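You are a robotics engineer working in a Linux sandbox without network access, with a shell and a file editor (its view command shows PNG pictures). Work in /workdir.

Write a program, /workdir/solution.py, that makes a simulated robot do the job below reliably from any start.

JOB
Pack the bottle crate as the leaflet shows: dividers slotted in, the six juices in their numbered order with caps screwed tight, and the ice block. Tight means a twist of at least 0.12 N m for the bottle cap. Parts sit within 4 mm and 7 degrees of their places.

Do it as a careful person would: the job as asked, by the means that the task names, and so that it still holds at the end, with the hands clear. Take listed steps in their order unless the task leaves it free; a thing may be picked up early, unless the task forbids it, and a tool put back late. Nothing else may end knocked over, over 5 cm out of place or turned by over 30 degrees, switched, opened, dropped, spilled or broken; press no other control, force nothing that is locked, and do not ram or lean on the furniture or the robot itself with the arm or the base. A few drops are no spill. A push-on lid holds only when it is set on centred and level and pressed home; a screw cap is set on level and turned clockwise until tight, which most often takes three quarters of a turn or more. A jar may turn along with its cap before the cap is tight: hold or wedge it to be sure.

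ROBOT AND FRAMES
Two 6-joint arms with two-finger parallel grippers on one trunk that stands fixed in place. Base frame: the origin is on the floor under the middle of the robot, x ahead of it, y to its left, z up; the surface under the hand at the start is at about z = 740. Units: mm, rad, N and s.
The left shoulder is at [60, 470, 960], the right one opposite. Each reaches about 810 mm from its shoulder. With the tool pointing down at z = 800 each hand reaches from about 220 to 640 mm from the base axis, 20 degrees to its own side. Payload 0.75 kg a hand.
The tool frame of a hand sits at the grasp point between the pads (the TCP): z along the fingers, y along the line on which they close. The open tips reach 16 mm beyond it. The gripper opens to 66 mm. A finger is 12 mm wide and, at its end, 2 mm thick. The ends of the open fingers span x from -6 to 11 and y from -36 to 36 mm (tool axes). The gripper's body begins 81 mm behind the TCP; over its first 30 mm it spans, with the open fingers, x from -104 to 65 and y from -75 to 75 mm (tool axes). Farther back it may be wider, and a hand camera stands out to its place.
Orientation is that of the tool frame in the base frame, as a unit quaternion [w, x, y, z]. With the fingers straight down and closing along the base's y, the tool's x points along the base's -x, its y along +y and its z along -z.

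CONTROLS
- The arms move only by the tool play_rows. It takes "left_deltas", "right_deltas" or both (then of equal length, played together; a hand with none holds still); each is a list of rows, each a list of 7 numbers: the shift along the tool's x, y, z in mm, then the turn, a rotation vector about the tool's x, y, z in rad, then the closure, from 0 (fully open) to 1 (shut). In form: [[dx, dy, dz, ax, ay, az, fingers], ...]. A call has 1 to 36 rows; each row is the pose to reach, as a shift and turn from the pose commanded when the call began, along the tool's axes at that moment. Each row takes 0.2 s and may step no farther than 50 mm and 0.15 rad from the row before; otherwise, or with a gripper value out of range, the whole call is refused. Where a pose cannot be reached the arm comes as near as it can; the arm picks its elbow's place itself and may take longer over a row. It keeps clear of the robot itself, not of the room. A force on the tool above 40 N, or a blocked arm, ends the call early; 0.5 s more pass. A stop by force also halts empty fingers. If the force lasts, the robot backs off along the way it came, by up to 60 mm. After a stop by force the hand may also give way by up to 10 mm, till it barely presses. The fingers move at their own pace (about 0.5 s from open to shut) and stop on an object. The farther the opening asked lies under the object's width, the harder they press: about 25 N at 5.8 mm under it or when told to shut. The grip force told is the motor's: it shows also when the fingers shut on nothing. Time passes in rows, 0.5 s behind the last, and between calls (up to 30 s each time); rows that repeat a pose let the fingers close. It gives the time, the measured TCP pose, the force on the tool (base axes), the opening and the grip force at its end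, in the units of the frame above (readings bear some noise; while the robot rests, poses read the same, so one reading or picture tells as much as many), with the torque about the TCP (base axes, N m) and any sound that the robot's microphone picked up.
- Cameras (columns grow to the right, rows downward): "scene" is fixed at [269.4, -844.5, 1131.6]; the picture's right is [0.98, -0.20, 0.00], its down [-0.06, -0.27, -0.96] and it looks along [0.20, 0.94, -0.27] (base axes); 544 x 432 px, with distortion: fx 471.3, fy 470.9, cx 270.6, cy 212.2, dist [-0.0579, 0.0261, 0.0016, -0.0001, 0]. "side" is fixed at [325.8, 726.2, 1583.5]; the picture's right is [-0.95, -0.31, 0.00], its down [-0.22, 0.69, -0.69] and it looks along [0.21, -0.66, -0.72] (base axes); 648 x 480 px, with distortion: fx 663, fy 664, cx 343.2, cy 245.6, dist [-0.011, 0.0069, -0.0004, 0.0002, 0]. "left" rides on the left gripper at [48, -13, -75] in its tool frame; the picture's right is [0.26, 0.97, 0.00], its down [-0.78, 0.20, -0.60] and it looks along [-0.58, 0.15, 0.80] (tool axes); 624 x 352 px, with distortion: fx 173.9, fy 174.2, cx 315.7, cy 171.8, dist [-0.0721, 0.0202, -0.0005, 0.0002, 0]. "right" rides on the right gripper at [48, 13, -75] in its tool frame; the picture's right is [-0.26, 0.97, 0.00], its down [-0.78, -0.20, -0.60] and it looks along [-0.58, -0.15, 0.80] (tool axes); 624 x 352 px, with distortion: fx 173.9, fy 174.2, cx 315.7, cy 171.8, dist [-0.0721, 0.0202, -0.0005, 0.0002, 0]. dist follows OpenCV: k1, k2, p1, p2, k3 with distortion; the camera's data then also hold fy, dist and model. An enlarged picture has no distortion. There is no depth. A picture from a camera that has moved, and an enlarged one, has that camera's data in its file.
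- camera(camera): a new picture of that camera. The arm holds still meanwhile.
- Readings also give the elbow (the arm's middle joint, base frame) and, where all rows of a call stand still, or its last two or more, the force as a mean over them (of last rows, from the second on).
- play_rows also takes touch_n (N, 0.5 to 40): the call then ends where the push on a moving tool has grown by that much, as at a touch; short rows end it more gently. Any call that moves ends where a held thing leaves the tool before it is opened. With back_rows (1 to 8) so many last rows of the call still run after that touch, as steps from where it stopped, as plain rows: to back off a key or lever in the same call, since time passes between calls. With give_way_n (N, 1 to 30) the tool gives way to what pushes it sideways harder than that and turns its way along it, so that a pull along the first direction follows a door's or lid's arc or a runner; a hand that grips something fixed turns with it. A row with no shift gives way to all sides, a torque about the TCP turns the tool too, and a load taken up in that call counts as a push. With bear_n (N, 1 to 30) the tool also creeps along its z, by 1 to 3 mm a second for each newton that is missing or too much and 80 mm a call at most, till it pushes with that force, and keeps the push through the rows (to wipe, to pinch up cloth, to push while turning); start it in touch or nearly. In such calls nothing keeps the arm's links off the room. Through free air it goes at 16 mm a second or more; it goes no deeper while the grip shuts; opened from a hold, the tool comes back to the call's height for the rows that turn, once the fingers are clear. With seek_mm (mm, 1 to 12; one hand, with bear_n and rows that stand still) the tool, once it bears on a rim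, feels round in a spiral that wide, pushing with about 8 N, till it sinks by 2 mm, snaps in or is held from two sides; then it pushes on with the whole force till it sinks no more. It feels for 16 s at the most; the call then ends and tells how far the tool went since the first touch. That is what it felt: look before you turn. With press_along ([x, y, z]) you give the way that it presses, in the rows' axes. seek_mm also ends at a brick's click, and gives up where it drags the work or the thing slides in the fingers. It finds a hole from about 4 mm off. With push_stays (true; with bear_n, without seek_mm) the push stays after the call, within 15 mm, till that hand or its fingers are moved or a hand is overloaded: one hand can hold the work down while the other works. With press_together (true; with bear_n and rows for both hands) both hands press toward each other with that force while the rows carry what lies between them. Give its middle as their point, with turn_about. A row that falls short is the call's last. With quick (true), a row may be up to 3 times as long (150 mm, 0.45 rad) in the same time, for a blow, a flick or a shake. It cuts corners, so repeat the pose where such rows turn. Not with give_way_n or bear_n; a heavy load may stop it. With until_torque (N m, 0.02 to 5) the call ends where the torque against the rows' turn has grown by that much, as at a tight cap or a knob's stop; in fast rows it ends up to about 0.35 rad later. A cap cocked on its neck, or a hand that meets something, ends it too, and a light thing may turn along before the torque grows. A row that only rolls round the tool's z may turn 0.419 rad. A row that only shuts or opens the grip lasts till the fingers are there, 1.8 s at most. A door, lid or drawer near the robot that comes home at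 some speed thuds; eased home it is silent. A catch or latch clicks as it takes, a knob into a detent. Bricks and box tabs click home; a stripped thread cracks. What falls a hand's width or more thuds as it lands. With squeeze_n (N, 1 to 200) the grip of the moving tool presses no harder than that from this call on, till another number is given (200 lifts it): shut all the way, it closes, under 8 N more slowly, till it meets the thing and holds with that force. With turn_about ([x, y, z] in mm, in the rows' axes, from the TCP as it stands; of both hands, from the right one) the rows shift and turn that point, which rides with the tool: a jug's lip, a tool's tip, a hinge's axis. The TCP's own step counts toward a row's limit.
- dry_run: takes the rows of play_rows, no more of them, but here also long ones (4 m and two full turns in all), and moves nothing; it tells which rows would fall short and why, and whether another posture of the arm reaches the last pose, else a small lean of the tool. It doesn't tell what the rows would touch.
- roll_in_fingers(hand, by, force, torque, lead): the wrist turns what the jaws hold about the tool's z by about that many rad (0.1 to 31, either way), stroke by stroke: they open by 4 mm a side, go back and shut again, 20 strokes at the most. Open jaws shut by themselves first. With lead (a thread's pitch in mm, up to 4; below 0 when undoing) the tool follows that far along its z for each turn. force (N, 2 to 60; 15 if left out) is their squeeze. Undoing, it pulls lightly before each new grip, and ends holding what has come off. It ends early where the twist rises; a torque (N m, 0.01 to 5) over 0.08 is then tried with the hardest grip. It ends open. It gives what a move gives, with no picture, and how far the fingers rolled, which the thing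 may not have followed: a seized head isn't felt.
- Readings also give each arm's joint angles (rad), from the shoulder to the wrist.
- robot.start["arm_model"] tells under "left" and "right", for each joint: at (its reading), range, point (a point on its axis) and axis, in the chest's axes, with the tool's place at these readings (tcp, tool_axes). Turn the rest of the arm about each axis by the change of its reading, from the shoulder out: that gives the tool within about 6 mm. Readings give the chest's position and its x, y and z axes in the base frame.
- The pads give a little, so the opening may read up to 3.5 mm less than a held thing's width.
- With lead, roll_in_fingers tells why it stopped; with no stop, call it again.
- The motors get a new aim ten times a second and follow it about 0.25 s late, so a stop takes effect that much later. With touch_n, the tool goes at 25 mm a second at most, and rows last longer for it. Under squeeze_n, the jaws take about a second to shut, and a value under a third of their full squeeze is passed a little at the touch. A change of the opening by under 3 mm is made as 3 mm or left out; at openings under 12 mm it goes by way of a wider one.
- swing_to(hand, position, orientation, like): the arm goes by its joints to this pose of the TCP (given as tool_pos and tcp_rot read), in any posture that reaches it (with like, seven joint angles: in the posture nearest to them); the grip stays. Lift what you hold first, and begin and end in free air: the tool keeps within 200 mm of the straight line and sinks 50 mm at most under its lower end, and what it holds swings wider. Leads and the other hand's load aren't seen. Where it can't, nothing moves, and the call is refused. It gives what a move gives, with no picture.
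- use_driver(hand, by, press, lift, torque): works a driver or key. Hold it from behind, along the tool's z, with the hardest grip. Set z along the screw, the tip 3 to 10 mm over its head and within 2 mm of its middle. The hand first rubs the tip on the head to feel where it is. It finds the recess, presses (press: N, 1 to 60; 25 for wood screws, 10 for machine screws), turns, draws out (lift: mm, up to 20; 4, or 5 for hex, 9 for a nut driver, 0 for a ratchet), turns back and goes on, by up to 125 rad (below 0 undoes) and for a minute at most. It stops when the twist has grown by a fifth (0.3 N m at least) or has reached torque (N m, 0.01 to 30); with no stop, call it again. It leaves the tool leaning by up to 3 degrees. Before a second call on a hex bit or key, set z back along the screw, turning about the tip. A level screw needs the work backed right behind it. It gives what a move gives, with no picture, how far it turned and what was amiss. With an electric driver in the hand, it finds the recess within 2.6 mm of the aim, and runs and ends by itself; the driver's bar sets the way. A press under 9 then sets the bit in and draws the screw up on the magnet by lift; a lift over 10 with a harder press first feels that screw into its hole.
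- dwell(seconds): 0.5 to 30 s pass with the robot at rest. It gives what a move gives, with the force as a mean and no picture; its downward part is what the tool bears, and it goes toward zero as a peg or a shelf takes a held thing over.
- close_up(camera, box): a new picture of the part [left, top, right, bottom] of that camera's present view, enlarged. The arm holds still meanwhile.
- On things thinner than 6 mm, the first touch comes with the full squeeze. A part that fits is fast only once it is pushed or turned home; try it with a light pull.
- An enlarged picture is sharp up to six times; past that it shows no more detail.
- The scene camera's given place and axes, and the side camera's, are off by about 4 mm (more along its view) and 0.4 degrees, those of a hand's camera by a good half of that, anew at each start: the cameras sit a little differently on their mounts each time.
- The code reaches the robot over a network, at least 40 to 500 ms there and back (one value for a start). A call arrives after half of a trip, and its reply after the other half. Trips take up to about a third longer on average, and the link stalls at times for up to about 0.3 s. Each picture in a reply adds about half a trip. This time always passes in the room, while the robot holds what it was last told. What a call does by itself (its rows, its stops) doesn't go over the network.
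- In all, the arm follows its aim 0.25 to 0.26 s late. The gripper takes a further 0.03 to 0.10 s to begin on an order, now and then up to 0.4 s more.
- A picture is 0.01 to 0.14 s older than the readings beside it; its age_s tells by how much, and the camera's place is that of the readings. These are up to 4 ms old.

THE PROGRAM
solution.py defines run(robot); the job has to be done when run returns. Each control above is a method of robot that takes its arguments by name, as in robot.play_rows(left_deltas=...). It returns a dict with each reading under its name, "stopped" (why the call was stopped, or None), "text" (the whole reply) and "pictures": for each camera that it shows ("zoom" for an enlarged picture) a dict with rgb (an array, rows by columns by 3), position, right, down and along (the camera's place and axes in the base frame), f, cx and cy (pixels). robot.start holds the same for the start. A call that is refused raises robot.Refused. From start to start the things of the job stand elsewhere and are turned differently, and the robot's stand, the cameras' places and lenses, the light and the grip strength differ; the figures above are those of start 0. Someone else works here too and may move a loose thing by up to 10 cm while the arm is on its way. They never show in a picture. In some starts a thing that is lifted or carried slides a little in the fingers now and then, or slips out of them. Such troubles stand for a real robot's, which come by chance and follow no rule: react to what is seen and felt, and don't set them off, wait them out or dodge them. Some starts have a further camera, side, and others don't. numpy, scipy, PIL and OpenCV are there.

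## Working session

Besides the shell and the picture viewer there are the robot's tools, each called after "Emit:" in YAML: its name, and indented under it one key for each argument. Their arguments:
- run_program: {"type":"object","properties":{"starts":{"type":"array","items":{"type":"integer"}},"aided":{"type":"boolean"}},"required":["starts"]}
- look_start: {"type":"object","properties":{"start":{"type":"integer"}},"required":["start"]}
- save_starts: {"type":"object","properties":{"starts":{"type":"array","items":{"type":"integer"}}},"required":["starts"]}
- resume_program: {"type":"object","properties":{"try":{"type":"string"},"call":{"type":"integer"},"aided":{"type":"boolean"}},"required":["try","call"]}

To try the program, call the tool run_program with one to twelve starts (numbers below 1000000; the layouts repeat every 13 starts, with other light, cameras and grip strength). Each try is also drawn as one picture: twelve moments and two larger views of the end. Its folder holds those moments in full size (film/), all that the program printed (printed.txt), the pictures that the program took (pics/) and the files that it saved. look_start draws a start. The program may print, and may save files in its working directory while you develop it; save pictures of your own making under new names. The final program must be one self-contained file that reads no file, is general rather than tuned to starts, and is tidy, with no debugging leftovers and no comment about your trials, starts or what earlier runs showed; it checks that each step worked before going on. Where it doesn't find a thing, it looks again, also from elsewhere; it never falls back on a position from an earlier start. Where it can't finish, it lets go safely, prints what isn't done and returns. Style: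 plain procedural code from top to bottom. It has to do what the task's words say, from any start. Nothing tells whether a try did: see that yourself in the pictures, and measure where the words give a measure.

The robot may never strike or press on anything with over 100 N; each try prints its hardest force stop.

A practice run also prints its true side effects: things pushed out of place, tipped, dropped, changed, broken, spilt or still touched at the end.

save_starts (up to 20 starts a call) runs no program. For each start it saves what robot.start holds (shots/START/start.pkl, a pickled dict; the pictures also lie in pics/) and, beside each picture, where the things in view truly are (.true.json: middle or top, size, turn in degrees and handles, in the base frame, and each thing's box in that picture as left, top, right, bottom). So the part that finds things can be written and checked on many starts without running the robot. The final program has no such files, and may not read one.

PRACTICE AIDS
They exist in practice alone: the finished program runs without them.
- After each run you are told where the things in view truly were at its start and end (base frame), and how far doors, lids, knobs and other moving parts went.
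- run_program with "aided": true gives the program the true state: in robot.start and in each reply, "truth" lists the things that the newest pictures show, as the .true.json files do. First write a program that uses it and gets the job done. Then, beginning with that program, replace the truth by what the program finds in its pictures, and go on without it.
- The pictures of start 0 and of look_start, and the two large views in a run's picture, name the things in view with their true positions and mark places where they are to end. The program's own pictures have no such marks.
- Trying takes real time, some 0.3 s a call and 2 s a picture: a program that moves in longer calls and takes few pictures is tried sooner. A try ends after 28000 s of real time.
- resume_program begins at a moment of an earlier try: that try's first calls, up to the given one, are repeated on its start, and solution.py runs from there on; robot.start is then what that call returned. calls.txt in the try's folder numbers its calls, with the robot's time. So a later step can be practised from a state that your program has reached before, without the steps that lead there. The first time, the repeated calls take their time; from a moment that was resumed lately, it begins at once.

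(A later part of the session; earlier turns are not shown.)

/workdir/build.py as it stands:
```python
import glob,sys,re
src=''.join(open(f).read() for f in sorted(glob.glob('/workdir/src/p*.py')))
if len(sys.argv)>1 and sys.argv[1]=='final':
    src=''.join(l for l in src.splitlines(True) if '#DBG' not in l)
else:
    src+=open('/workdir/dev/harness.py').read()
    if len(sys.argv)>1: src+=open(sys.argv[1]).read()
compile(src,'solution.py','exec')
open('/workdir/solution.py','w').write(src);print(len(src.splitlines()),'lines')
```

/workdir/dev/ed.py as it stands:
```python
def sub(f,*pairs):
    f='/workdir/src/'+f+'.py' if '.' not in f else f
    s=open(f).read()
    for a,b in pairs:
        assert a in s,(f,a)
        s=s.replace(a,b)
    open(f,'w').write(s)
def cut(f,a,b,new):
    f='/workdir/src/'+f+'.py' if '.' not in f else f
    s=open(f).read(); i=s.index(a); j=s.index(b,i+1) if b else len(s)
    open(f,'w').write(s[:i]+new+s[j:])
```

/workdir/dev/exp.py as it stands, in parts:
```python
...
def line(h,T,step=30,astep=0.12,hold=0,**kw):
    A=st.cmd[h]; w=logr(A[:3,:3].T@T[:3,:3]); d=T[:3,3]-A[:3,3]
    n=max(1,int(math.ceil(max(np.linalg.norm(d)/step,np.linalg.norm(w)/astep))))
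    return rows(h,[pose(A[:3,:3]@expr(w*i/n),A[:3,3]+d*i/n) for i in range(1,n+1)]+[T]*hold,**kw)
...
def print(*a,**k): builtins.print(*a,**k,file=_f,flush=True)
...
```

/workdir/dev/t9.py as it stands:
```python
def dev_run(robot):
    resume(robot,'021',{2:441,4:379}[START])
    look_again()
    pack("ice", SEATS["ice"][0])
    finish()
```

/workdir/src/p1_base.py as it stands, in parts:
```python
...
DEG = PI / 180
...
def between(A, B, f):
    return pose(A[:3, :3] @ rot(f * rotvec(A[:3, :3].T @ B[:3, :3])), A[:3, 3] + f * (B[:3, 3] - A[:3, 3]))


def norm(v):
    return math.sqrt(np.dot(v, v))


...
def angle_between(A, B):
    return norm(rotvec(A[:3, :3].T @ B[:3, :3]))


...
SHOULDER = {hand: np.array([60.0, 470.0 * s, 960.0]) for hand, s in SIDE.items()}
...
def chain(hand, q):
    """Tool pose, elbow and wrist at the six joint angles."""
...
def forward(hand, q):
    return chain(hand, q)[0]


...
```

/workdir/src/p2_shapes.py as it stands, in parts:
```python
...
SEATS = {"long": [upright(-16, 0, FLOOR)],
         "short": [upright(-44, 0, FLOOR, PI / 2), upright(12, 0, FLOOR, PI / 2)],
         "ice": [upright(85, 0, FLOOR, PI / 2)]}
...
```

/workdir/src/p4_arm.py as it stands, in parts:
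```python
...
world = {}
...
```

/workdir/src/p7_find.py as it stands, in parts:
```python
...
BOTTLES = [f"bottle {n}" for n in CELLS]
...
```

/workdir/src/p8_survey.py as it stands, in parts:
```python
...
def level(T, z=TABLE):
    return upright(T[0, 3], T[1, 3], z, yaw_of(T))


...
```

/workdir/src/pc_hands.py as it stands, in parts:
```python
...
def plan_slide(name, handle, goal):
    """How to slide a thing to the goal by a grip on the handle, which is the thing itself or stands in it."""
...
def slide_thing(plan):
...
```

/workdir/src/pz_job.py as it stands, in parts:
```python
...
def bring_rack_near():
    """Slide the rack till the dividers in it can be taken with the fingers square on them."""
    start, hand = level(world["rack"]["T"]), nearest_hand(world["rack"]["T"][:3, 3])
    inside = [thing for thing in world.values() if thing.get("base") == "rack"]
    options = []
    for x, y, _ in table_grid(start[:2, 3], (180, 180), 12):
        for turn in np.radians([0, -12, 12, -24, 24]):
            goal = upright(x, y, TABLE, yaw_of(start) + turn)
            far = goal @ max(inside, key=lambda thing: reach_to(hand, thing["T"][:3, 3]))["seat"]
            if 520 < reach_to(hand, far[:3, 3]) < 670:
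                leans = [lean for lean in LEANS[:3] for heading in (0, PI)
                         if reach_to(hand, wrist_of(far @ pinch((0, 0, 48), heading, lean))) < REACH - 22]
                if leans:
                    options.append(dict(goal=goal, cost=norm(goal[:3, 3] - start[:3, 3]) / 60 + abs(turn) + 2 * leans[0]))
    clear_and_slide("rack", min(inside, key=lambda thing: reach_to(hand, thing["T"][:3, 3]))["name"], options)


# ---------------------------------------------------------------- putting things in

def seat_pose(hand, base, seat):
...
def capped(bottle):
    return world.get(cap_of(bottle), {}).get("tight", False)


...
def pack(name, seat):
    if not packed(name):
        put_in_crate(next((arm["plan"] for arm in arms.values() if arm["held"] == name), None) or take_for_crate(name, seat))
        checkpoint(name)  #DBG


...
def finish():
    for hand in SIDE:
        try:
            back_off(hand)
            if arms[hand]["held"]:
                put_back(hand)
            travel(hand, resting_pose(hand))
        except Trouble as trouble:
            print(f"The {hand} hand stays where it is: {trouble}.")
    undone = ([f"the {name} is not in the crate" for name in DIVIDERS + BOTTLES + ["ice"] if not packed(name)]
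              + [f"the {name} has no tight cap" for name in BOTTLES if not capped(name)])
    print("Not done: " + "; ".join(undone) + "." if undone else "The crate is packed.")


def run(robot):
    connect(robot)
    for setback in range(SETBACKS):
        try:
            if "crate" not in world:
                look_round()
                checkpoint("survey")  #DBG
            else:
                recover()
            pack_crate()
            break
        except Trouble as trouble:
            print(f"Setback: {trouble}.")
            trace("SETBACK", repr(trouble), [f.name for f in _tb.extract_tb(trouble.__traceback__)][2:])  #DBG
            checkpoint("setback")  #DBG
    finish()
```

View /workdir/m.png

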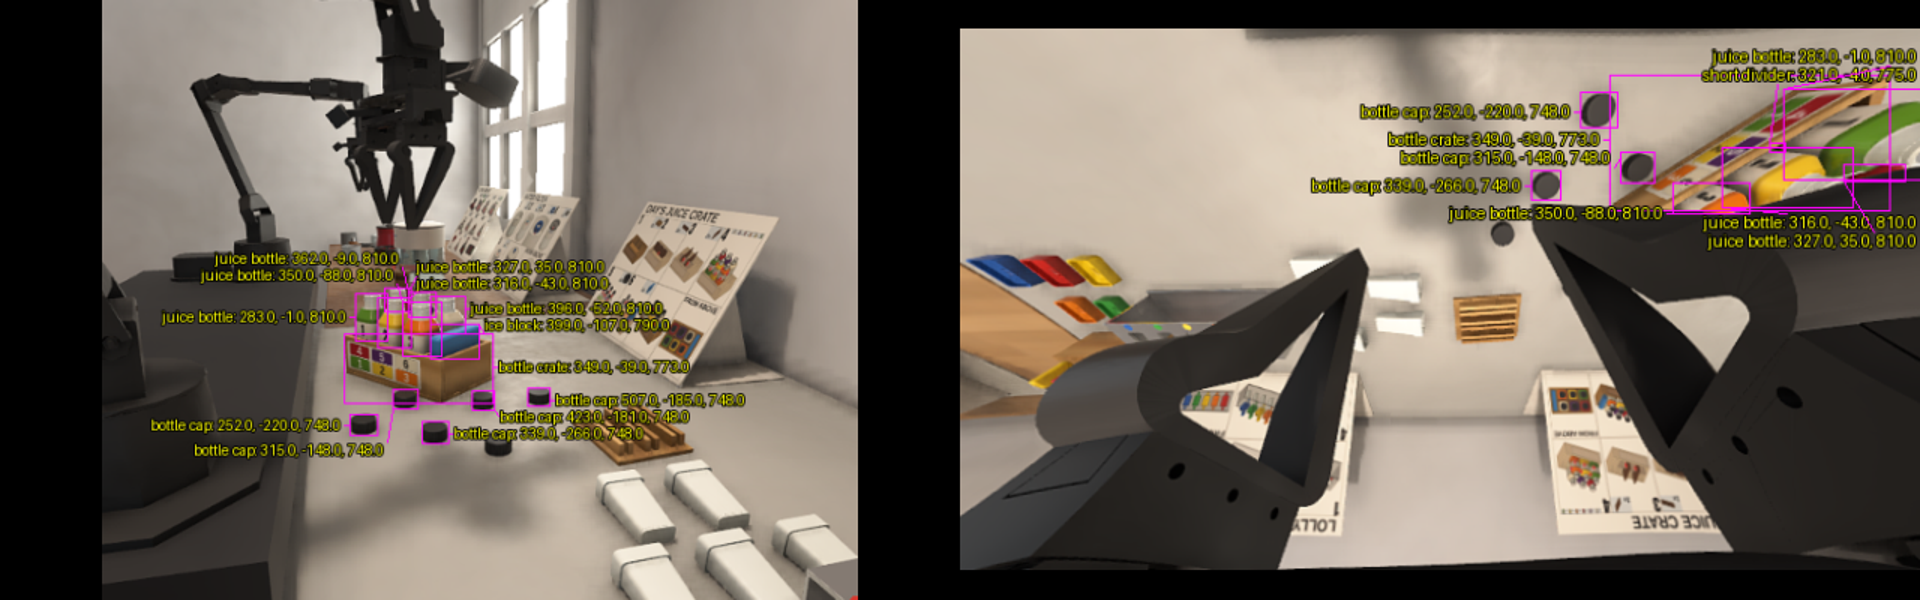

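```bash
cd /workdir && python3 - <<'E'
exec(open('dev/ed.py').read())
sub('pz_job',('''    inside = [thing for thing in world.values() if thing.get("base") == "rack"]
''','''    inside = [thing for thing in world.values() if thing.get("base") == "rack"]
    world["rack"].setdefault("home", start)
'''),
('''# ---------------------------------------------------------------- putting things in
''','''def rack_displacement():
    """How far the rack stands from where it was taken, as a share of what is still tidy."""
    now, home = level(world["rack"]["T"]), world["rack"].get("home", level(world["rack"]["T"]))
    return max(norm(now[:3, 3] - home[:3, 3]) / 44, angle_between(now, home) / (26 * DEG))


def return_rack():
    for _ in range(2):
        rack, away = world["rack"], rack_displacement()
        plans = (plan_slide("rack", "rack", between(rack["home"], level(rack["T"]), share / away)) for share in (0.2, 0.45, 0.7, 0.85) if away > 1)
        plan = next((plan for plan in plans if plan and not plan["obstacles"]), None)
        if plan:
            slide_thing(plan)


# ---------------------------------------------------------------- putting things in
'''),
('''    pack("ice", SEATS["ice"][0])
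''','''    pack("ice", SEATS["ice"][0])
    return_rack()
'''),
('''for name in BOTTLES if not capped(name)])
''','''for name in BOTTLES if not capped(name)]
              + ["the rack is not back in its place"] * ("rack" in world and rack_displacement() > 1.1))
'''),
('''        except Trouble as trouble:
            print(f"The {hand}''','''        except Exception as trouble:
            print(f"The {hand}'''),
('''        except Trouble as trouble:
            print(f"Setback''','''        except Exception as trouble:
            print(f"Setback'''),
('[f.name for f in _tb.extract_tb(trouble.__traceback__)][2:]','[f.name + str(f.lineno) for f in _tb.extract_tb(trouble.__traceback__)][2:]'))
E
python3 build.py; (timeout 550 python3 dev/mock.py 2 6 4 > mock_a.txt 2>&1 &) ; timeout 550 python3 dev/mock.py 11 12 0 1; cat mock_a.txt
```

```text
2483 lines
11 ok cpu 55 sim 780 crate (300,-60,91) rack 0/0 20 c6R0 crateR0 longR12 sbR0 saR0 b1L35 b2R24 b3L54 b4L35 b5L24 b6L0 c6R0 c4R0 c1R0 c5R0 c3R0 c2R35 c2R0 iceR35 iceL0 {'unwatched bottle 5': 1, 'unwatched bottle 6': 1, "HIT set_cap_on right 0.2 ['cap 6']": 1, "HIT set_cap_on right 0.2 ['cap 4']": 1, "HIT set_cap_on right 0.2 ['cap 1']": 1, 'unwatched cap 5': 1, "HIT set_cap_on right 0.2 ['cap 5']": 1, "HIT set_cap_on right 0.2 ['cap 3']": 1, 'unwatched cap 2': 3, "HIT set_cap_on right 0.2 ['cap 2']": 1}
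12 ok cpu 39 sim 769 crate (340,-40,62) rack 0/0 20 crateL0 longR0 sbR0 saR0 b1L35 b2L35 b3L24 b4L35 b5L12 b6L0 c5R0 c6R0 c4R0 c3R0 c1R12 c1R0 c2R35 c2R0 iceR45 iceL0 {'unwatched bottle 5': 2, "HIT set_cap_on right 0.2 ['cap 5']": 1, "HIT set_cap_on right 0.2 ['cap 6']": 1, "HIT set_cap_on right 0.2 ['cap 4']": 1, "HIT set_cap_on right 0.2 ['cap 3']": 1, "HIT set_cap_on right 0.2 ['cap 1']": 1, "HIT set_cap_on right 0.2 ['cap 2']": 1}
0 ok cpu 46 sim 832 crate (340,-40,-81) rack 9/-4 23 c2L0 c3L0 crateL0 saR24 longR12 sbR12 saR12 b1L0 b2L35 b3L24 b4L12 b5L12 b6L35 c6R0 c3L0 c1R0 c5R0 c2L0 c4R24 c4R0 iceR45 iceR0 rackR12 {'unwatched bottle 2': 3, 'unwatched bottle 5': 2, 'unwatched bottle 6': 1, "HIT set_cap_on right 0.2 ['cap 6']": 1, "HIT set_cap_on left 0.2 ['cap 3']": 1, "HIT set_cap_on right 0.2 ['cap 1']": 1, "HIT set_cap_on right 0.2 ['cap 5']": 1, "HIT set_cap_on left 0.2 ['cap 2']": 1, "HIT set_cap_on right 0.2 ['cap 4']": 1}
1 ok cpu 34 sim 800 crate (320,0,114) rack 0/0 19 crateR0 longR12 sbR0 saR0 b1L24 b2R35 b3L0 b4L45 b5L24 b6L0 c5R0 c2R0 c6L0 c3R0 c1R0 c4L24 c4L0 iceR35 iceL0 {"HIT set_cap_on right 0.2 ['cap 5']": 1, "HIT set_cap_on right 0.2 ['cap 2']": 1, "HIT set_cap_on left 0.2 ['cap 6']": 1, "HIT set_cap_on right 0.2 ['cap 3']": 1, "HIT set_cap_on right 0.2 ['cap 1']": 1, "HIT set_cap_on left 0.2 ['cap 4']": 1}
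2 ok cpu 59 sim 815 crate (360,-40,-35) rack 9/0 23 b1L0 c5R0 crateR0 saR0 longR0 sbR0 saR0 b1L12 b2L24 b3L35 b4L35 b5L12 b6L45 c5R0 c2R0 c6R0 c3R0 c1R0 c4R12 c4R0 iceR54 iceR0 rackR0 {'unwatched long': 1, "HIT set_cap_on right 0.2 ['cap 5']": 1, "HIT set_cap_on right 0.2 ['cap 2']": 1, "HIT set_cap_on right 0.2 ['cap 6']": 1, "HIT set_cap_on right 0.2 ['cap 3']": 1, "HIT set_cap_on right 0.2 ['cap 1']": 1, "HIT set_cap_on right 0.2 ['cap 4']": 1}
6 ok cpu 59 sim 805 crate (300,-20,-82) rack 0/0 22 b2L0 c1R0 c2R0 crateR0 longR24 sbR0 saR0 b1L0 b2L0 b3L12 b4L0 b5L12 b6L24 c2R0 c3R0 c1R0 c5R0 c6R0 c4L35 c4L0 iceR12 iceR0 {"HIT set_cap_on right 0.2 ['cap 2']": 1, "HIT set_cap_on right 0.2 ['cap 3']": 1, "HIT set_cap_on right 0.2 ['cap 1']": 1, "HIT set_cap_on right 0.2 ['cap 5']": 1, "HIT set_cap_on right 0.2 ['cap 6']": 1, "HIT set_cap_on left 0.2 ['cap 4']": 1}
4 ok cpu 46 sim 824 crate (320,-20,-113) rack 9/-4 22 c3R0 crateL12 saR24 longR12 sbR0 saR0 b1L12 b2L0 b3L12 b4L12 b5L24 b6L24 c2R0 c4L0 c5L0 c3R0 c6R35 c6R0 c1L35 c1L0 iceR0 rackR0 {'unwatched short b': 2, 'unwatched short a': 2, "HIT set_cap_on right 0.2 ['cap 2']": 1, "HIT set_cap_on left 0.2 ['cap 4']": 1, "HIT set_cap_on left 0.2 ['cap 5']": 1, "HIT set_cap_on right 0.2 ['cap 3']": 1, "HIT set_cap_on right 0.2 ['cap 6']": 1, "HIT set_cap_on left 0.2 ['cap 1']": 1}
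```

Emit:
run_program:
  starts: [24,26,28,32]
  aided: true

```text
start 24: the program ran to its end; ended at 618 s after 317 calls; force stops 2, the hardest at 40 N; side effects: day bottle2 is still touched; picture: runs/040_start24/film.png
truly, at the start (base frame, mm): bottle crate middle [492.0, -92.0, 773.0], turned 91.0 degrees; long divider middle [645.0, -322.0, 775.0], turned -98.0 degrees; short divider middle [574.0, -312.0, 775.0], turned -98.0 degrees; short divider middle [610.0, -317.0, 775.0], turned -98.0 degrees; ice block middle [631.0, -48.0, 784.0], turned -159.0 degrees; juice bottle middle [618.0, 152.0, 804.0], turned 116.0 degrees; juice bottle middle [375.0, 93.0, 804.0], turned 159.0 degrees; juice bottle middle [653.0, 34.0, 804.0], turned -97.0 degrees; juice bottle middle [681.0, 238.0, 804.0], turned -85.0 degrees; juice bottle middle [458.0, 97.0, 804.0], turned -168.0 degrees; juice bottle middle [515.0, 253.0, 804.0], turned 42.0 degrees; bottle cap middle [343.0, -288.0, 748.0], turned -57.0 degrees; bottle cap middle [649.0, -113.0, 748.0], turned 165.0 degrees; bottle cap middle [491.0, -248.0, 748.0], turned 64.0 degrees; bottle cap middle [388.0, -398.0, 748.0], turned -172.0 degrees; bottle cap middle [499.0, -336.0, 748.0], turned -137.0 degrees
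truly, at the end (base frame, mm): bottle crate middle [322.0, -42.0, 773.0], turned 77.0 degrees; long divider middle [318.0, -58.0, 775.0], turned -103.0 degrees; short divider middle [325.0, -30.0, 775.0], turned 167.0 degrees; short divider middle [312.0, -85.0, 775.0], turned 166.0 degrees; ice block middle [631.0, -48.0, 784.0], turned -159.0 degrees; juice bottle middle [333.0, -120.0, 810.0], turned 77.0 degrees; juice bottle middle [344.0, -64.0, 810.0], turned 165.0 degrees; juice bottle middle [651.0, 35.0, 837.0], turned -94.0 degrees; juice bottle middle [681.0, 238.0, 804.0], turned -85.0 degrees; juice bottle middle [458.0, 97.0, 804.0], turned -168.0 degrees; juice bottle middle [515.0, 253.0, 804.0], turned 42.0 degrees; bottle cap middle [343.0, -288.0, 748.0], turned -57.0 degrees; bottle cap middle [649.0, -113.0, 748.0], turned 165.0 degrees; bottle cap middle [491.0, -248.0, 748.0], turned 64.0 degrees; bottle cap middle [388.0, -398.0, 748.0], turned -172.0 degrees; bottle cap middle [499.0, -336.0, 748.0], turned -137.0 degrees
Setback: the left arm was held up on its way: stopped in row 6 (left hand): the force on the tool passed its limit at 40 N (the readings are from after the stop); the commanded pose is now the measured one.
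Setback: the left arm was held up on its way: stopped in row 5 (left hand): the force on the tool passed its limit at 40 N (the readings are from after the stop); the commanded pose is now the measured one.
Setback: the left arm was held up on its way: None.
Setback: the left arm does not reach.
Setback: the left arm finds no free way.
Setback: the left arm finds no free way.
Setback: the left arm finds no free way.
Setback: the left arm finds no free way.
Setback: the left arm finds no free way.
Setback: the left arm finds no free way.
Setback: the left arm finds no free way.
Setback: the left arm finds no free way.
The left hand stays where it is: the left arm finds no free way.
Not done: the bottle 3 is not in the crate; the bottle 4 is not in the crate; the bottle 5 is not in the crate; the bottle 6 is not in the crate; the ice is not in the crate; the bottle 1 has no tight cap; the bottle 2 has no tight cap; the bottle 3 has no tight cap; the bottle 4 has no tight cap; the bottle 5 has no tight cap; the bottle 6 has no tight cap.

start 26: the program ran to its end; ended at 1519 s after 920 calls; force stops 0; side effects: none; picture: runs/040_start26/film.png
truly, at the start (base frame, mm): bottle crate middle [534.0, 115.0, 773.0], turned -81.0 degrees; long divider middle [673.0, -109.0, 775.0], turned -97.0 degrees; short divider middle [601.0, -101.0, 775.0], turned -97.0 degrees; short divider middle [637.0, -105.0, 775.0], turned -97.0 degrees; ice block middle [375.0, 202.0, 784.0], turned 69.0 degrees; juice bottle middle [460.0, 303.0, 804.0], turned -113.0 degrees; juice bottle middle [659.0, 149.0, 804.0], turned -120.0 degrees; juice bottle middle [662.0, 376.0, 804.0], turned 91.0 degrees; juice bottle middle [623.0, 304.0, 804.0], turned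 -6.0 degrees; juice bottle middle [303.0, 248.0, 804.0], turned -87.0 degrees; juice bottle middle [552.0, 287.0, 804.0], turned -13.0 degrees; bottle cap middle [452.0, -168.0, 748.0], turned -1.0 degrees; bottle cap middle [372.0, -19.0, 748.0], turned 37.0 degrees; bottle cap middle [361.0, 62.0, 748.0], turned 12.0 degrees; bottle cap middle [678.0, -262.0, 748.0], turned -79.0 degrees; bottle cap middle [536.0, -218.0, 748.0], turned 158.0 degrees
truly, at the end (base frame, mm): bottle crate middle [340.0, -39.0, 773.0], turned -67.0 degrees; long divider middle [334.0, -24.0, 775.0], turned -67.0 degrees; short divider middle [345.0, -50.0, 775.0], turned -157.0 degrees; short divider middle [323.0, 2.0, 775.0], turned -157.0 degrees; ice block middle [372.0, -119.0, 790.0], turned 23.0 degrees; juice bottle middle [287.0, 18.0, 810.0], turned -153.0 degrees; juice bottle middle [308.0, -36.0, 810.0], turned -157.0 degrees; juice bottle middle [330.0, -87.0, 810.0], turned 24.0 degrees; juice bottle middle [337.0, 36.0, 810.0], turned -67.0 degrees; juice bottle middle [360.0, -14.0, 810.0], turned -67.0 degrees; juice bottle middle [381.0, -65.0, 810.0], turned -67.0 degrees; bottle cap middle [381.0, -65.0, 869.0], turned 35.0 degrees; bottle cap middle [337.0, 36.0, 869.0], turned 99.0 degrees; bottle cap middle [330.0, -87.0, 869.0], turned 68.0 degrees; bottle cap middle [308.0, -36.0, 869.0], turned 12.0 degrees; bottle cap middle [287.0, 18.0, 869.0], turned -101.0 degrees
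The crate is packed.

start 28: the program ran to its end; ended at 1377 s after 957 calls; force stops 0; side effects: none; picture: runs/040_start28/film.png
truly, at the start (base frame, mm): bottle crate middle [536.0, -14.0, 773.0], turned -95.0 degrees; long divider middle [697.0, -311.0, 775.0], turned -85.0 degrees; short divider middle [626.0, -317.0, 775.0], turned -85.0 degrees; short divider middle [662.0, -314.0, 775.0], turned -85.0 degrees; ice block middle [643.0, -13.0, 784.0], turned 93.0 degrees; juice bottle middle [398.0, 60.0, 804.0], turned -39.0 degrees; juice bottle middle [452.0, 238.0, 804.0], turned -104.0 degrees; juice bottle middle [272.0, 223.0, 804.0], turned -147.0 degrees; juice bottle middle [670.0, 170.0, 804.0], turned -76.0 degrees; juice bottle middle [550.0, 174.0, 804.0], turned 97.0 degrees; juice bottle middle [667.0, 91.0, 804.0], turned 104.0 degrees; bottle cap middle [507.0, -185.0, 748.0], turned -84.0 degrees; bottle cap middle [339.0, -266.0, 748.0], turned 26.0 degrees; bottle cap middle [423.0, -181.0, 748.0], turned -77.0 degrees; bottle cap middle [315.0, -148.0, 748.0], turned -50.0 degrees; bottle cap middle [362.0, -77.0, 748.0], turned -27.0 degrees
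truly, at the end (base frame, mm): bottle crate middle [301.0, -57.0, 773.0], turned -82.0 degrees; long divider middle [298.0, -41.0, 775.0], turned -82.0 degrees; short divider middle [302.0, -70.0, 775.0], turned -172.0 degrees; short divider middle [295.0, -14.0, 775.0], turned -172.0 degrees; ice block middle [311.0, -143.0, 790.0], turned 8.0 degrees; juice bottle middle [264.0, 10.0, 810.0], turned -82.0 degrees; juice bottle middle [269.0, -47.0, 810.0], turned -171.0 degrees; juice bottle middle [278.0, -100.0, 810.0], turned -173.0 degrees; juice bottle middle [320.0, 18.0, 810.0], turned -82.0 degrees; juice bottle middle [325.0, -38.0, 810.0], turned 94.0 degrees; juice bottle middle [334.0, -93.0, 810.0], turned 99.0 degrees; bottle cap middle [320.0, 18.0, 869.0], turned 10.0 degrees; bottle cap middle [334.0, -93.0, 869.0], turned 93.0 degrees; bottle cap middle [269.0, -47.0, 869.0], turned 35.0 degrees; bottle cap middle [278.0, -100.0, 869.0], turned 38.0 degrees; bottle cap middle [325.0, -38.0, 869.0], turned 33.0 degrees
Setback: the crate is not where it was last seen.
The crate is packed.

start 32: the program ran to its end; ended at 1549 s after 890 calls; force stops 0; side effects: none; picture: runs/040_start32/film.png
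truly, at the start (base frame, mm): bottle crate middle [514.0, -11.0, 773.0], turned -97.0 degrees; long divider middle [617.0, -205.0, 775.0], turned -84.0 degrees; short divider middle [545.0, -212.0, 775.0], turned -84.0 degrees; short divider middle [581.0, -209.0, 775.0], turned -84.0 degrees; ice block middle [690.0, -344.0, 784.0], turned -163.0 degrees; juice bottle middle [550.0, 184.0, 804.0], turned -98.0 degrees; juice bottle middle [335.0, 71.0, 804.0], turned 160.0 degrees; juice bottle middle [335.0, 151.0, 804.0], turned 62.0 degrees; juice bottle middle [447.0, 189.0, 804.0], turned 128.0 degrees; juice bottle middle [614.0, 271.0, 804.0], turned -143.0 degrees; juice bottle middle [633.0, 181.0, 804.0], turned 7.0 degrees; bottle cap middle [408.0, -103.0, 748.0], turned 0.0 degrees; bottle cap middle [352.0, -30.0, 748.0], turned -36.0 degrees; bottle cap middle [325.0, -213.0, 748.0], turned 11.0 degrees; bottle cap middle [640.0, 74.0, 748.0], turned 156.0 degrees; bottle cap middle [461.0, -304.0, 748.0], turned -134.0 degrees
truly, at the end (base frame, mm): bottle crate middle [304.0, -39.0, 773.0], turned -98.0 degrees; long divider middle [305.0, -23.0, 775.0], turned -98.0 degrees; short divider middle [302.0, -51.0, 775.0], turned 172.0 degrees; short divider middle [309.0, 5.0, 775.0], turned 172.0 degrees; ice block middle [292.0, -122.0, 790.0], turned -7.0 degrees; juice bottle middle [287.0, 36.0, 810.0], turned -98.0 degrees; juice bottle middle [279.0, -19.0, 810.0], turned 172.0 degrees; juice bottle middle [271.0, -74.0, 810.0], turned 82.0 degrees; juice bottle middle [341.0, 26.0, 810.0], turned 83.0 degrees; juice bottle middle [333.0, -27.0, 810.0], turned 172.0 degrees; juice bottle middle [326.0, -80.0, 810.0], turned -8.0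 degrees; bottle cap middle [271.0, -74.0, 869.0], turned 94.0 degrees; bottle cap middle [287.0, 36.0, 869.0], turned 49.0 degrees; bottle cap middle [326.0, -80.0, 869.0], turned 72.0 degrees; bottle cap middle [341.0, 26.0, 869.0], turned -125.0 degrees; bottle cap middle [279.0, -19.0, 869.0], turned -26.0 degrees
The crate is packed.
```

```bash
cd /workdir; cat s.sh; for d in runs/040_*; do echo == $d; grep -E "SETBACK|CAUGHT|RETIGHTEN|PRESS|STOPPED|SOUND|EXC|END" $d/out.txt | cut -c1-230; done
```

```text
#!/bin/bash
# usage: s.sh run 'pattern' [width]
grep -E "$2" /workdir/runs/$1/out.txt | sed -E 's/^#([0-9]+) t[0-9]+ c[0-9]+/\1/; s/\.0([],])/\1/g; s/\. / /g; s/\.\]/]/g; s/TRUE /T/g; s/,//g; s/ +/ /g; s/\[ /[/g; s/([ [-])0\./\1./g' | cut -c1-${3:-200}
== runs/040_start24
#258 t515 c96 STOPPED play_rows stopped in row 6 (left hand): the force on the tool passed its limit at 40 N (the readings are from after the stop); the commanded pose is now the measured one
#258 t517 c96 SETBACK Trouble('the left arm was held up on its way: stopped in row 6 (left hand): the force on the tool passed its limit at 40 N (the readings are from after the stop); the commanded pose is now the measured one') 
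#295 t587 c112 STOPPED play_rows stopped in row 5 (left hand): the force on the tool passed its limit at 40 N (the readings are from after the stop); the commanded pose is now the measured one
#295 t589 c112 SETBACK Trouble('the left arm was held up on its way: stopped in row 5 (left hand): the force on the tool passed its limit at 40 N (the readings are from after the stop); the commanded pose is now the measured one')
#299 t595 c112 SETBACK Trouble('the left arm was held up on its way: None') ['put_back2361', 'set_down1682', 'travel919']
#303 t599 c112 SETBACK Trouble('the left arm does not reach') ['put_back2361', 'set_down1685', 'carry1661', 'slide659']
#305 t603 c112 SETBACK Trouble('the left arm finds no free way') ['put_back2361', 'set_down1682', 'travel914']
#307 t605 c112 SETBACK Trouble('the left arm finds no free way') ['put_back2361', 'set_down1682', 'travel914']
#309 t608 c112 SETBACK Trouble('the left arm finds no free way') ['put_back2361', 'set_down1682', 'travel914']
#311 t610 c112 SETBACK Trouble('the left arm finds no free way') ['put_back2361', 'set_down1682', 'travel914']
#312 t611 c112 SETBACK Trouble('the left arm finds no free way') ['put_back2361', 'set_down1682', 'travel914']
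#313 t612 c112 SETBACK Trouble('the left arm finds no free way') ['put_back2361', 'set_down1682', 'travel914']
#314 t613 c112 SETBACK Trouble('the left arm finds no free way') ['put_back2361', 'set_down1682', 'travel914']
#315 t615 c112 SETBACK Trouble('the left arm finds no free way') ['put_back2361', 'set_down1682', 'travel914']
#317 t618 c113 END
== runs/040_start26
#134 t302 c59 CAUGHT
#148 t318 c66 CAUGHT
#172 t343 c73 CAUGHT
#920 t1519 c280 END
== runs/040_start28
#210 t347 c80 SETBACK Trouble('the crate is not where it was last seen') ['pack2280', 'put_in_crate2074', 'enter2017', 'line_up1978', 'check_held1969', 'measure_held1427', 'look_into_crate1384']
#257 t428 c101 CAUGHT
#387 t580 c138 STOPPED play_rows stopped in row 1 (left hand): the held thing left the tool; the commanded pose is now the measured one
#929 t1328 c284 PRESS HOME ice
#957 t1377 c289 END
== runs/040_start32
#155 t322 c67 CAUGHT
#465 t825 c183 CAUGHT
#656 t1136 c230 RETIGHTEN False 114.26
#890 t1549 c274 END
```

```bash
cd /workdir && grep -nE "^#(25[0-9]|26[0-9]|28[0-9]|29[0-9]|30[0-3]) " runs/040_start24/out.txt | cut -c1-220 | grep -v "found"; cat > dev/rec.py <<'E'
import pickle,numpy as np,sys
np.set_printoptions(precision=3,suppress=True,linewidth=200)
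exec(open('/workdir/src/p1_base.py').read())
R=pickle.load(open('/workdir/runs/%s/rec.pkl'%sys.argv[1],'rb'))
for r in R:
    n,names,held,force,hand,before,q,cmd,lead,sag,fr,got,off,free=r
    if int(sys.argv[2])<=n<=int(sys.argv[3]):
        print(n,names,hand,held,force,'from',forward(hand,before)[:3,3].round(1),'want',forward(hand,q)[:3,3].round(1),'got',forward(hand,got)[:3,3].round(1),'cmd',forward(hand,cmd+off)[:3,3].round(1))
        if len(sys.argv)>4: print('    q',q,'got',got,'lead',lead[:3],'sag',sag[:3],'fr',fr[:3])
E
python3 dev/rec.py 040_start24 252 262 v; python3 dev/rec.py 040_start24 293 303 v
```

```text
120:#251 t504 c96 at grip bottle 3 [ 0.8 -0.1  0.4] [ 0.1  0.2 -0. ]
121:#255 t509 c96 shut bottle 3 26.00 33.50
122:#258 t515 c96 STOPPED play_rows stopped in row 6 (left hand): the force on the tool passed its limit at 40 N (the readings are from after the stop); the commanded pose is now the measured one
123:#258 t517 c96 SETBACK Trouble('the left arm was held up on its way: stopped in row 6 (left hand): the force on the tool passed its limit at 40 N (the readings are from after the stop); the commanded pose is now the m
124:#258 t517 c96 CHECKPOINT setback
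125:#262 t521 c97 held bottle 3 [0.66] 1 in hand [0.6 1.5 3.9] [2.7 5.2 0.3] TRUE [650.0, 35.0, 819.0] y-97.0 t1 err [-2.1 -0.  -1. ] 1.3
126:#264 t524 c97 set down bottle 3 <653.1 31.3 740.0 y86.5 t0.3>
127:#283 t555 c101 find near crate <321.0 -41.7 739.9 y76.5 t0.0> [(0.97, 1105), (0.97, 1105), (0.96, 1096), (0.78, 1019)] TRUE [322.0, -42.0, 773.0] y77.0 t0 err [-1.   0.3 -0.1] -0.5
128:#283 t555 c103 find near rack <613.3 -317.4 739.9 y-98.3 t0.0> [(0.79, 1163), (0.85, 1163), (0.85, 1163), (0.85, 1163)] 
130:#283 t555 c111 CHECKPOINT recovered
131:#283 t555 c111 plan bottle 3 left lean 54.00 cost 2.54 drop 0.00 <357.5 -9.4 746.0 y-103.5 t0.0> []
132:#285 t573 c111 refind bottle 3 left <659.6 30.7 740.1 y0.6 t0.6> 0.78 196 moved [-0.7 -1.3  0.1] TRUE [659.0, 32.0, 804.0] y-94.0 t0 err [ 1.3 -1.3  0.1] 4.6
133:#289 t580 c111 at grip bottle 3 [-1.9  1.  -1. ] [-0.1 -0.2  0.2]
134:#293 t585 c111 shut bottle 3 26.00 33.10
135:#295 t587 c112 STOPPED play_rows stopped in row 5 (left hand): the force on the tool passed its limit at 40 N (the readings are from after the stop); the commanded pose is now the measured one
136:#295 t589 c112 SETBACK Trouble('the left arm was held up on its way: stopped in row 5 (left hand): the force on the tool passed its limit at 40 N (the readings are from after the stop); the commanded pose is now the 
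137:#295 t589 c112 CHECKPOINT setback
138:#299 t595 c112 SETBACK Trouble('the left arm was held up on its way: None') ['put_back2361', 'set_down1682', 'travel919']
139:#299 t595 c112 CHECKPOINT setback
140:#303 t599 c112 held bottle 3 [0.65] 1 in hand [ 2.5 -2.2 -7.4] [ 2.5 -2.7  3.7] TRUE [654.0, 35.0, 811.0] y-94.0 t3 err [-1.1 -0.5  3.9] 0.4
141:#303 t599 c112 SETBACK Trouble('the left arm does not reach') ['put_back2361', 'set_down1685', 'carry1661', 'slide659']
142:#303 t599 c112 CHECKPOINT setback
256 ['slide', 'carry', 'pick'] left bottle 3 [11.3, -10.2, -11.4] from [650.7  33.7 869.5] want [650.7  33.7 899.5] got [648.9  35.9 873. ] cmd [654.8  30.7 949.6]
    q [ 0.707  1.001  0.753 -0.534  0.537  0.67 ] got [ 0.706  1.037  0.753 -0.535  0.537  0.677] lead [-0.551 -1.    -1.   ] sag [0.    0.03  0.012] fr [0.001 0.024 0.01 ]
257 ['travel', 'make_room', 'travel'] right None [0.0, 1.4, -3.4] from [334.2 -82.6 912.3] want [ 290. -400. 1040.] got [ 290.7 -397.6 1038.9] cmd [ 291.7 -398.7 1047.6]
    q [ 0.295 -0.39   2.029  0.     1.503  0.045] got [ 0.301 -0.383  2.027  0.004  1.5    0.041] lead [-1. -1. -1.] sag [0.    0.007 0.008] fr [0.002 0.005 0.008]
258 ['travel', 'put_in_crate', 'pack'] left bottle 3 [-8.7, 7.1, -2.5] from [649.3  35.4 876.2] want [ 358.4   -6.  1011.8] got [642.1  37.2 912.6] cmd [ 355.3   -4.8 1036.8]
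    q [ 0.723  0.588  1.142  0.96   1.344 -1.606] got [ 0.708  1.033  0.579 -0.362  0.785  0.464] lead [ 1. -1.  1.] sag [0.    0.025 0.011] fr [0.001 0.02  0.009]
261 ['travel', 'set_down', 'put_back'] left bottle 3 [12.1, -11.3, -7.0] from [642.5  37.4 913.2] want [650.3  34.  893.3] got [648.6  34.  885.7] cmd [653.5  32.4 935.3]
    q [ 0.707  1.006  0.763 -0.544  0.524  0.681] got [ 0.708  1.014  0.765 -0.535  0.527  0.675] lead [-1. -1.  1.] sag [0.    0.03  0.012] fr [0.001 0.024 0.01 ]
294 ['slide', 'carry', 'pick'] left bottle 3 [11.2, -9.0, -10.4] from [657.9  32.9 873.6] want [657.9  32.9 903.6] got [656.   34.5 881.4] cmd [661.1  29.7 955.4]
    q [ 0.713  1.049  0.649 -0.564  0.605  0.703] got [ 0.713  1.079  0.647 -0.558  0.61   0.703] lead [ 0.063 -1.    -1.   ] sag [0.    0.031 0.013] fr [0.001 0.025 0.01 ]
295 ['travel', 'put_in_crate', 'pack'] left bottle 3 [3.7, -3.3, -1.9] from [656.   34.5 881.4] want [ 358.7   -6.8 1014.9] got [646.7  41.6 887.1] cmd [ 355.3   -5.6 1041. ]
    q [ 0.722  0.603  1.108  0.96   1.373 -1.606] got [ 0.713  1.078  0.578 -0.446  0.767  0.569] lead [ 1. -1.  1.] sag [0.    0.025 0.011] fr [0.001 0.02  0.009]
296 ['slide', 'back_off', 'recover'] left bottle 3 [-5.7, 5.5, -1.7] from [646.7  41.6 887.1] want [646.   42.3 904.5] got [634.3  50.  894.9] cmd [648.9  38.9 954.8]
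    q [ 0.713  1.059  0.557 -0.429  0.803  0.545] got [ 0.713  1.138  0.373 -0.345  1.029  0.434] lead [ 0.221 -1.    -1.   ] sag [0.    0.031 0.013] fr [0.001 0.025 0.01 ]
299 ['travel', 'set_down', 'put_back'] left bottle 3 [18.5, -18.1, -7.9] from [634.6  50.2 896.9] want [657.1  31.2 896. ] got [654.8  34.4 874.4] cmd [659.1  28.1 940.1]
    q [ 0.716  1.063  0.646 -0.567  0.599  0.712] got [ 0.714  1.085  0.657 -0.565  0.602  0.712] lead [ 1. -1.  1.] sag [0.    0.031 0.013] fr [0.001 0.025 0.01 ]
300 ['slide', 'back_off', 'recover'] left bottle 3 [12.2, -10.9, -9.2] from [654.8  34.4 874.4] want [654.8  34.4 902.1] got [652.7  36.  880. ] cmd [657.5  30.4 955.5]
    q [ 0.714  1.056  0.622 -0.519  0.657  0.656] got [ 0.714  1.083  0.626 -0.518  0.657  0.658] lead [ 1. -1. -1.] sag [0.    0.033 0.014] fr [0.001 0.027 0.01 ]
302 ['travel', 'set_down', 'put_back'] left bottle 3 [24.1, -21.8, -11.2] from [652.3  35.3 880.6] want [657.1  31.2 896. ] got [655.4  33.2 879.4] cmd [659.4  27.8 962.7]
    q [ 0.716  1.063  0.646 -0.567  0.599  0.712] got [ 0.715  1.081  0.652 -0.565  0.601  0.708] lead [ 1. -1.  1.] sag [0.    0.033 0.014] fr [0.001 0.027 0.01 ]
```

View /workdir/runs/040_start24/film.png

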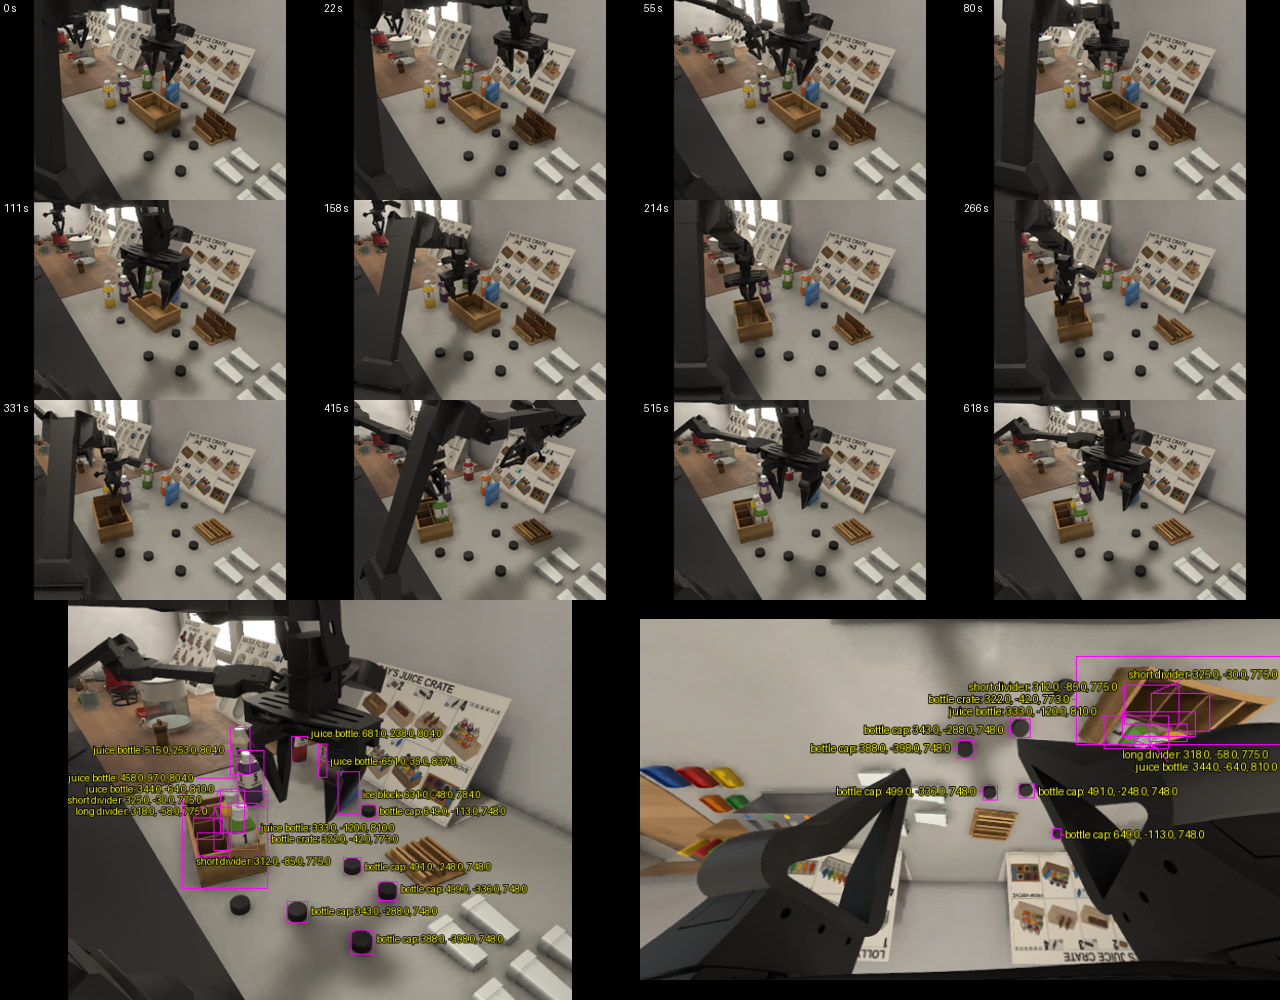

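```bash
cd /workdir && cat > dev/sat.py <<'E'
import pickle,numpy as np,sys,glob
exec(open('/workdir/src/p1_base.py').read())
M={"bottle": 0.22, "ice": 0.17}
def load(hand,q,held):
    T,e,w=chain(hand,q); out=np.append((w-SHOULDER[hand])[:2],0); out/=norm(out)
    m=M.get((held or 'x').split()[0],0)
    return 9.81e-3*sum(k*(p-SHOULDER[hand])@out for k,p in ((.88,e),(.4,w),(.9,w+70*T[:3,2]),(m,T[:3,3])))
img=np.full((900,1300,3),255,np.uint8); k=0
for f in sorted(glob.glob('runs/0*/rec.pkl')):
    R=pickle.load(open(f,'rb'))
    if len(R)<100: continue
    ox,oy=(k%4)*325,(k//4)*225; k+=1
    if k>16: break
    cv2.putText(img,f.split('/')[1],(ox+10,oy+15),0,.45,(0,0,0))
    for L in (4,8,10,12): cv2.line(img,(ox+int(L*24),oy+20),(ox+int(L*24),oy+220),(220,220,220))
    for e in (0,.04,.08): cv2.line(img,(ox,oy+200-int(e*1700)),(ox+320,oy+200-int(e*1700)),(220,220,220))
    for r in R:
        n,names,held,force,hand,before,q,cmd,lead,sag,fr,got,off,free=r
        if not free: continue
        L=load(hand,got,held); e=got[1]-cmd[1]-off[1]
        if lead[1]<-.99 or lead[1]>.99:
            cv2.circle(img,(ox+int(L*24),oy+200-int(np.clip(e,-.015,.11)*1700)),2 if held else 1,((255,0,0) if hand=='left' else (0,0,255)) if lead[1]<0 else (0,150,0),-1)
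cv2.imwrite('m.png',img)
E
python3 dev/sat.py
```

```text
(no output)
```

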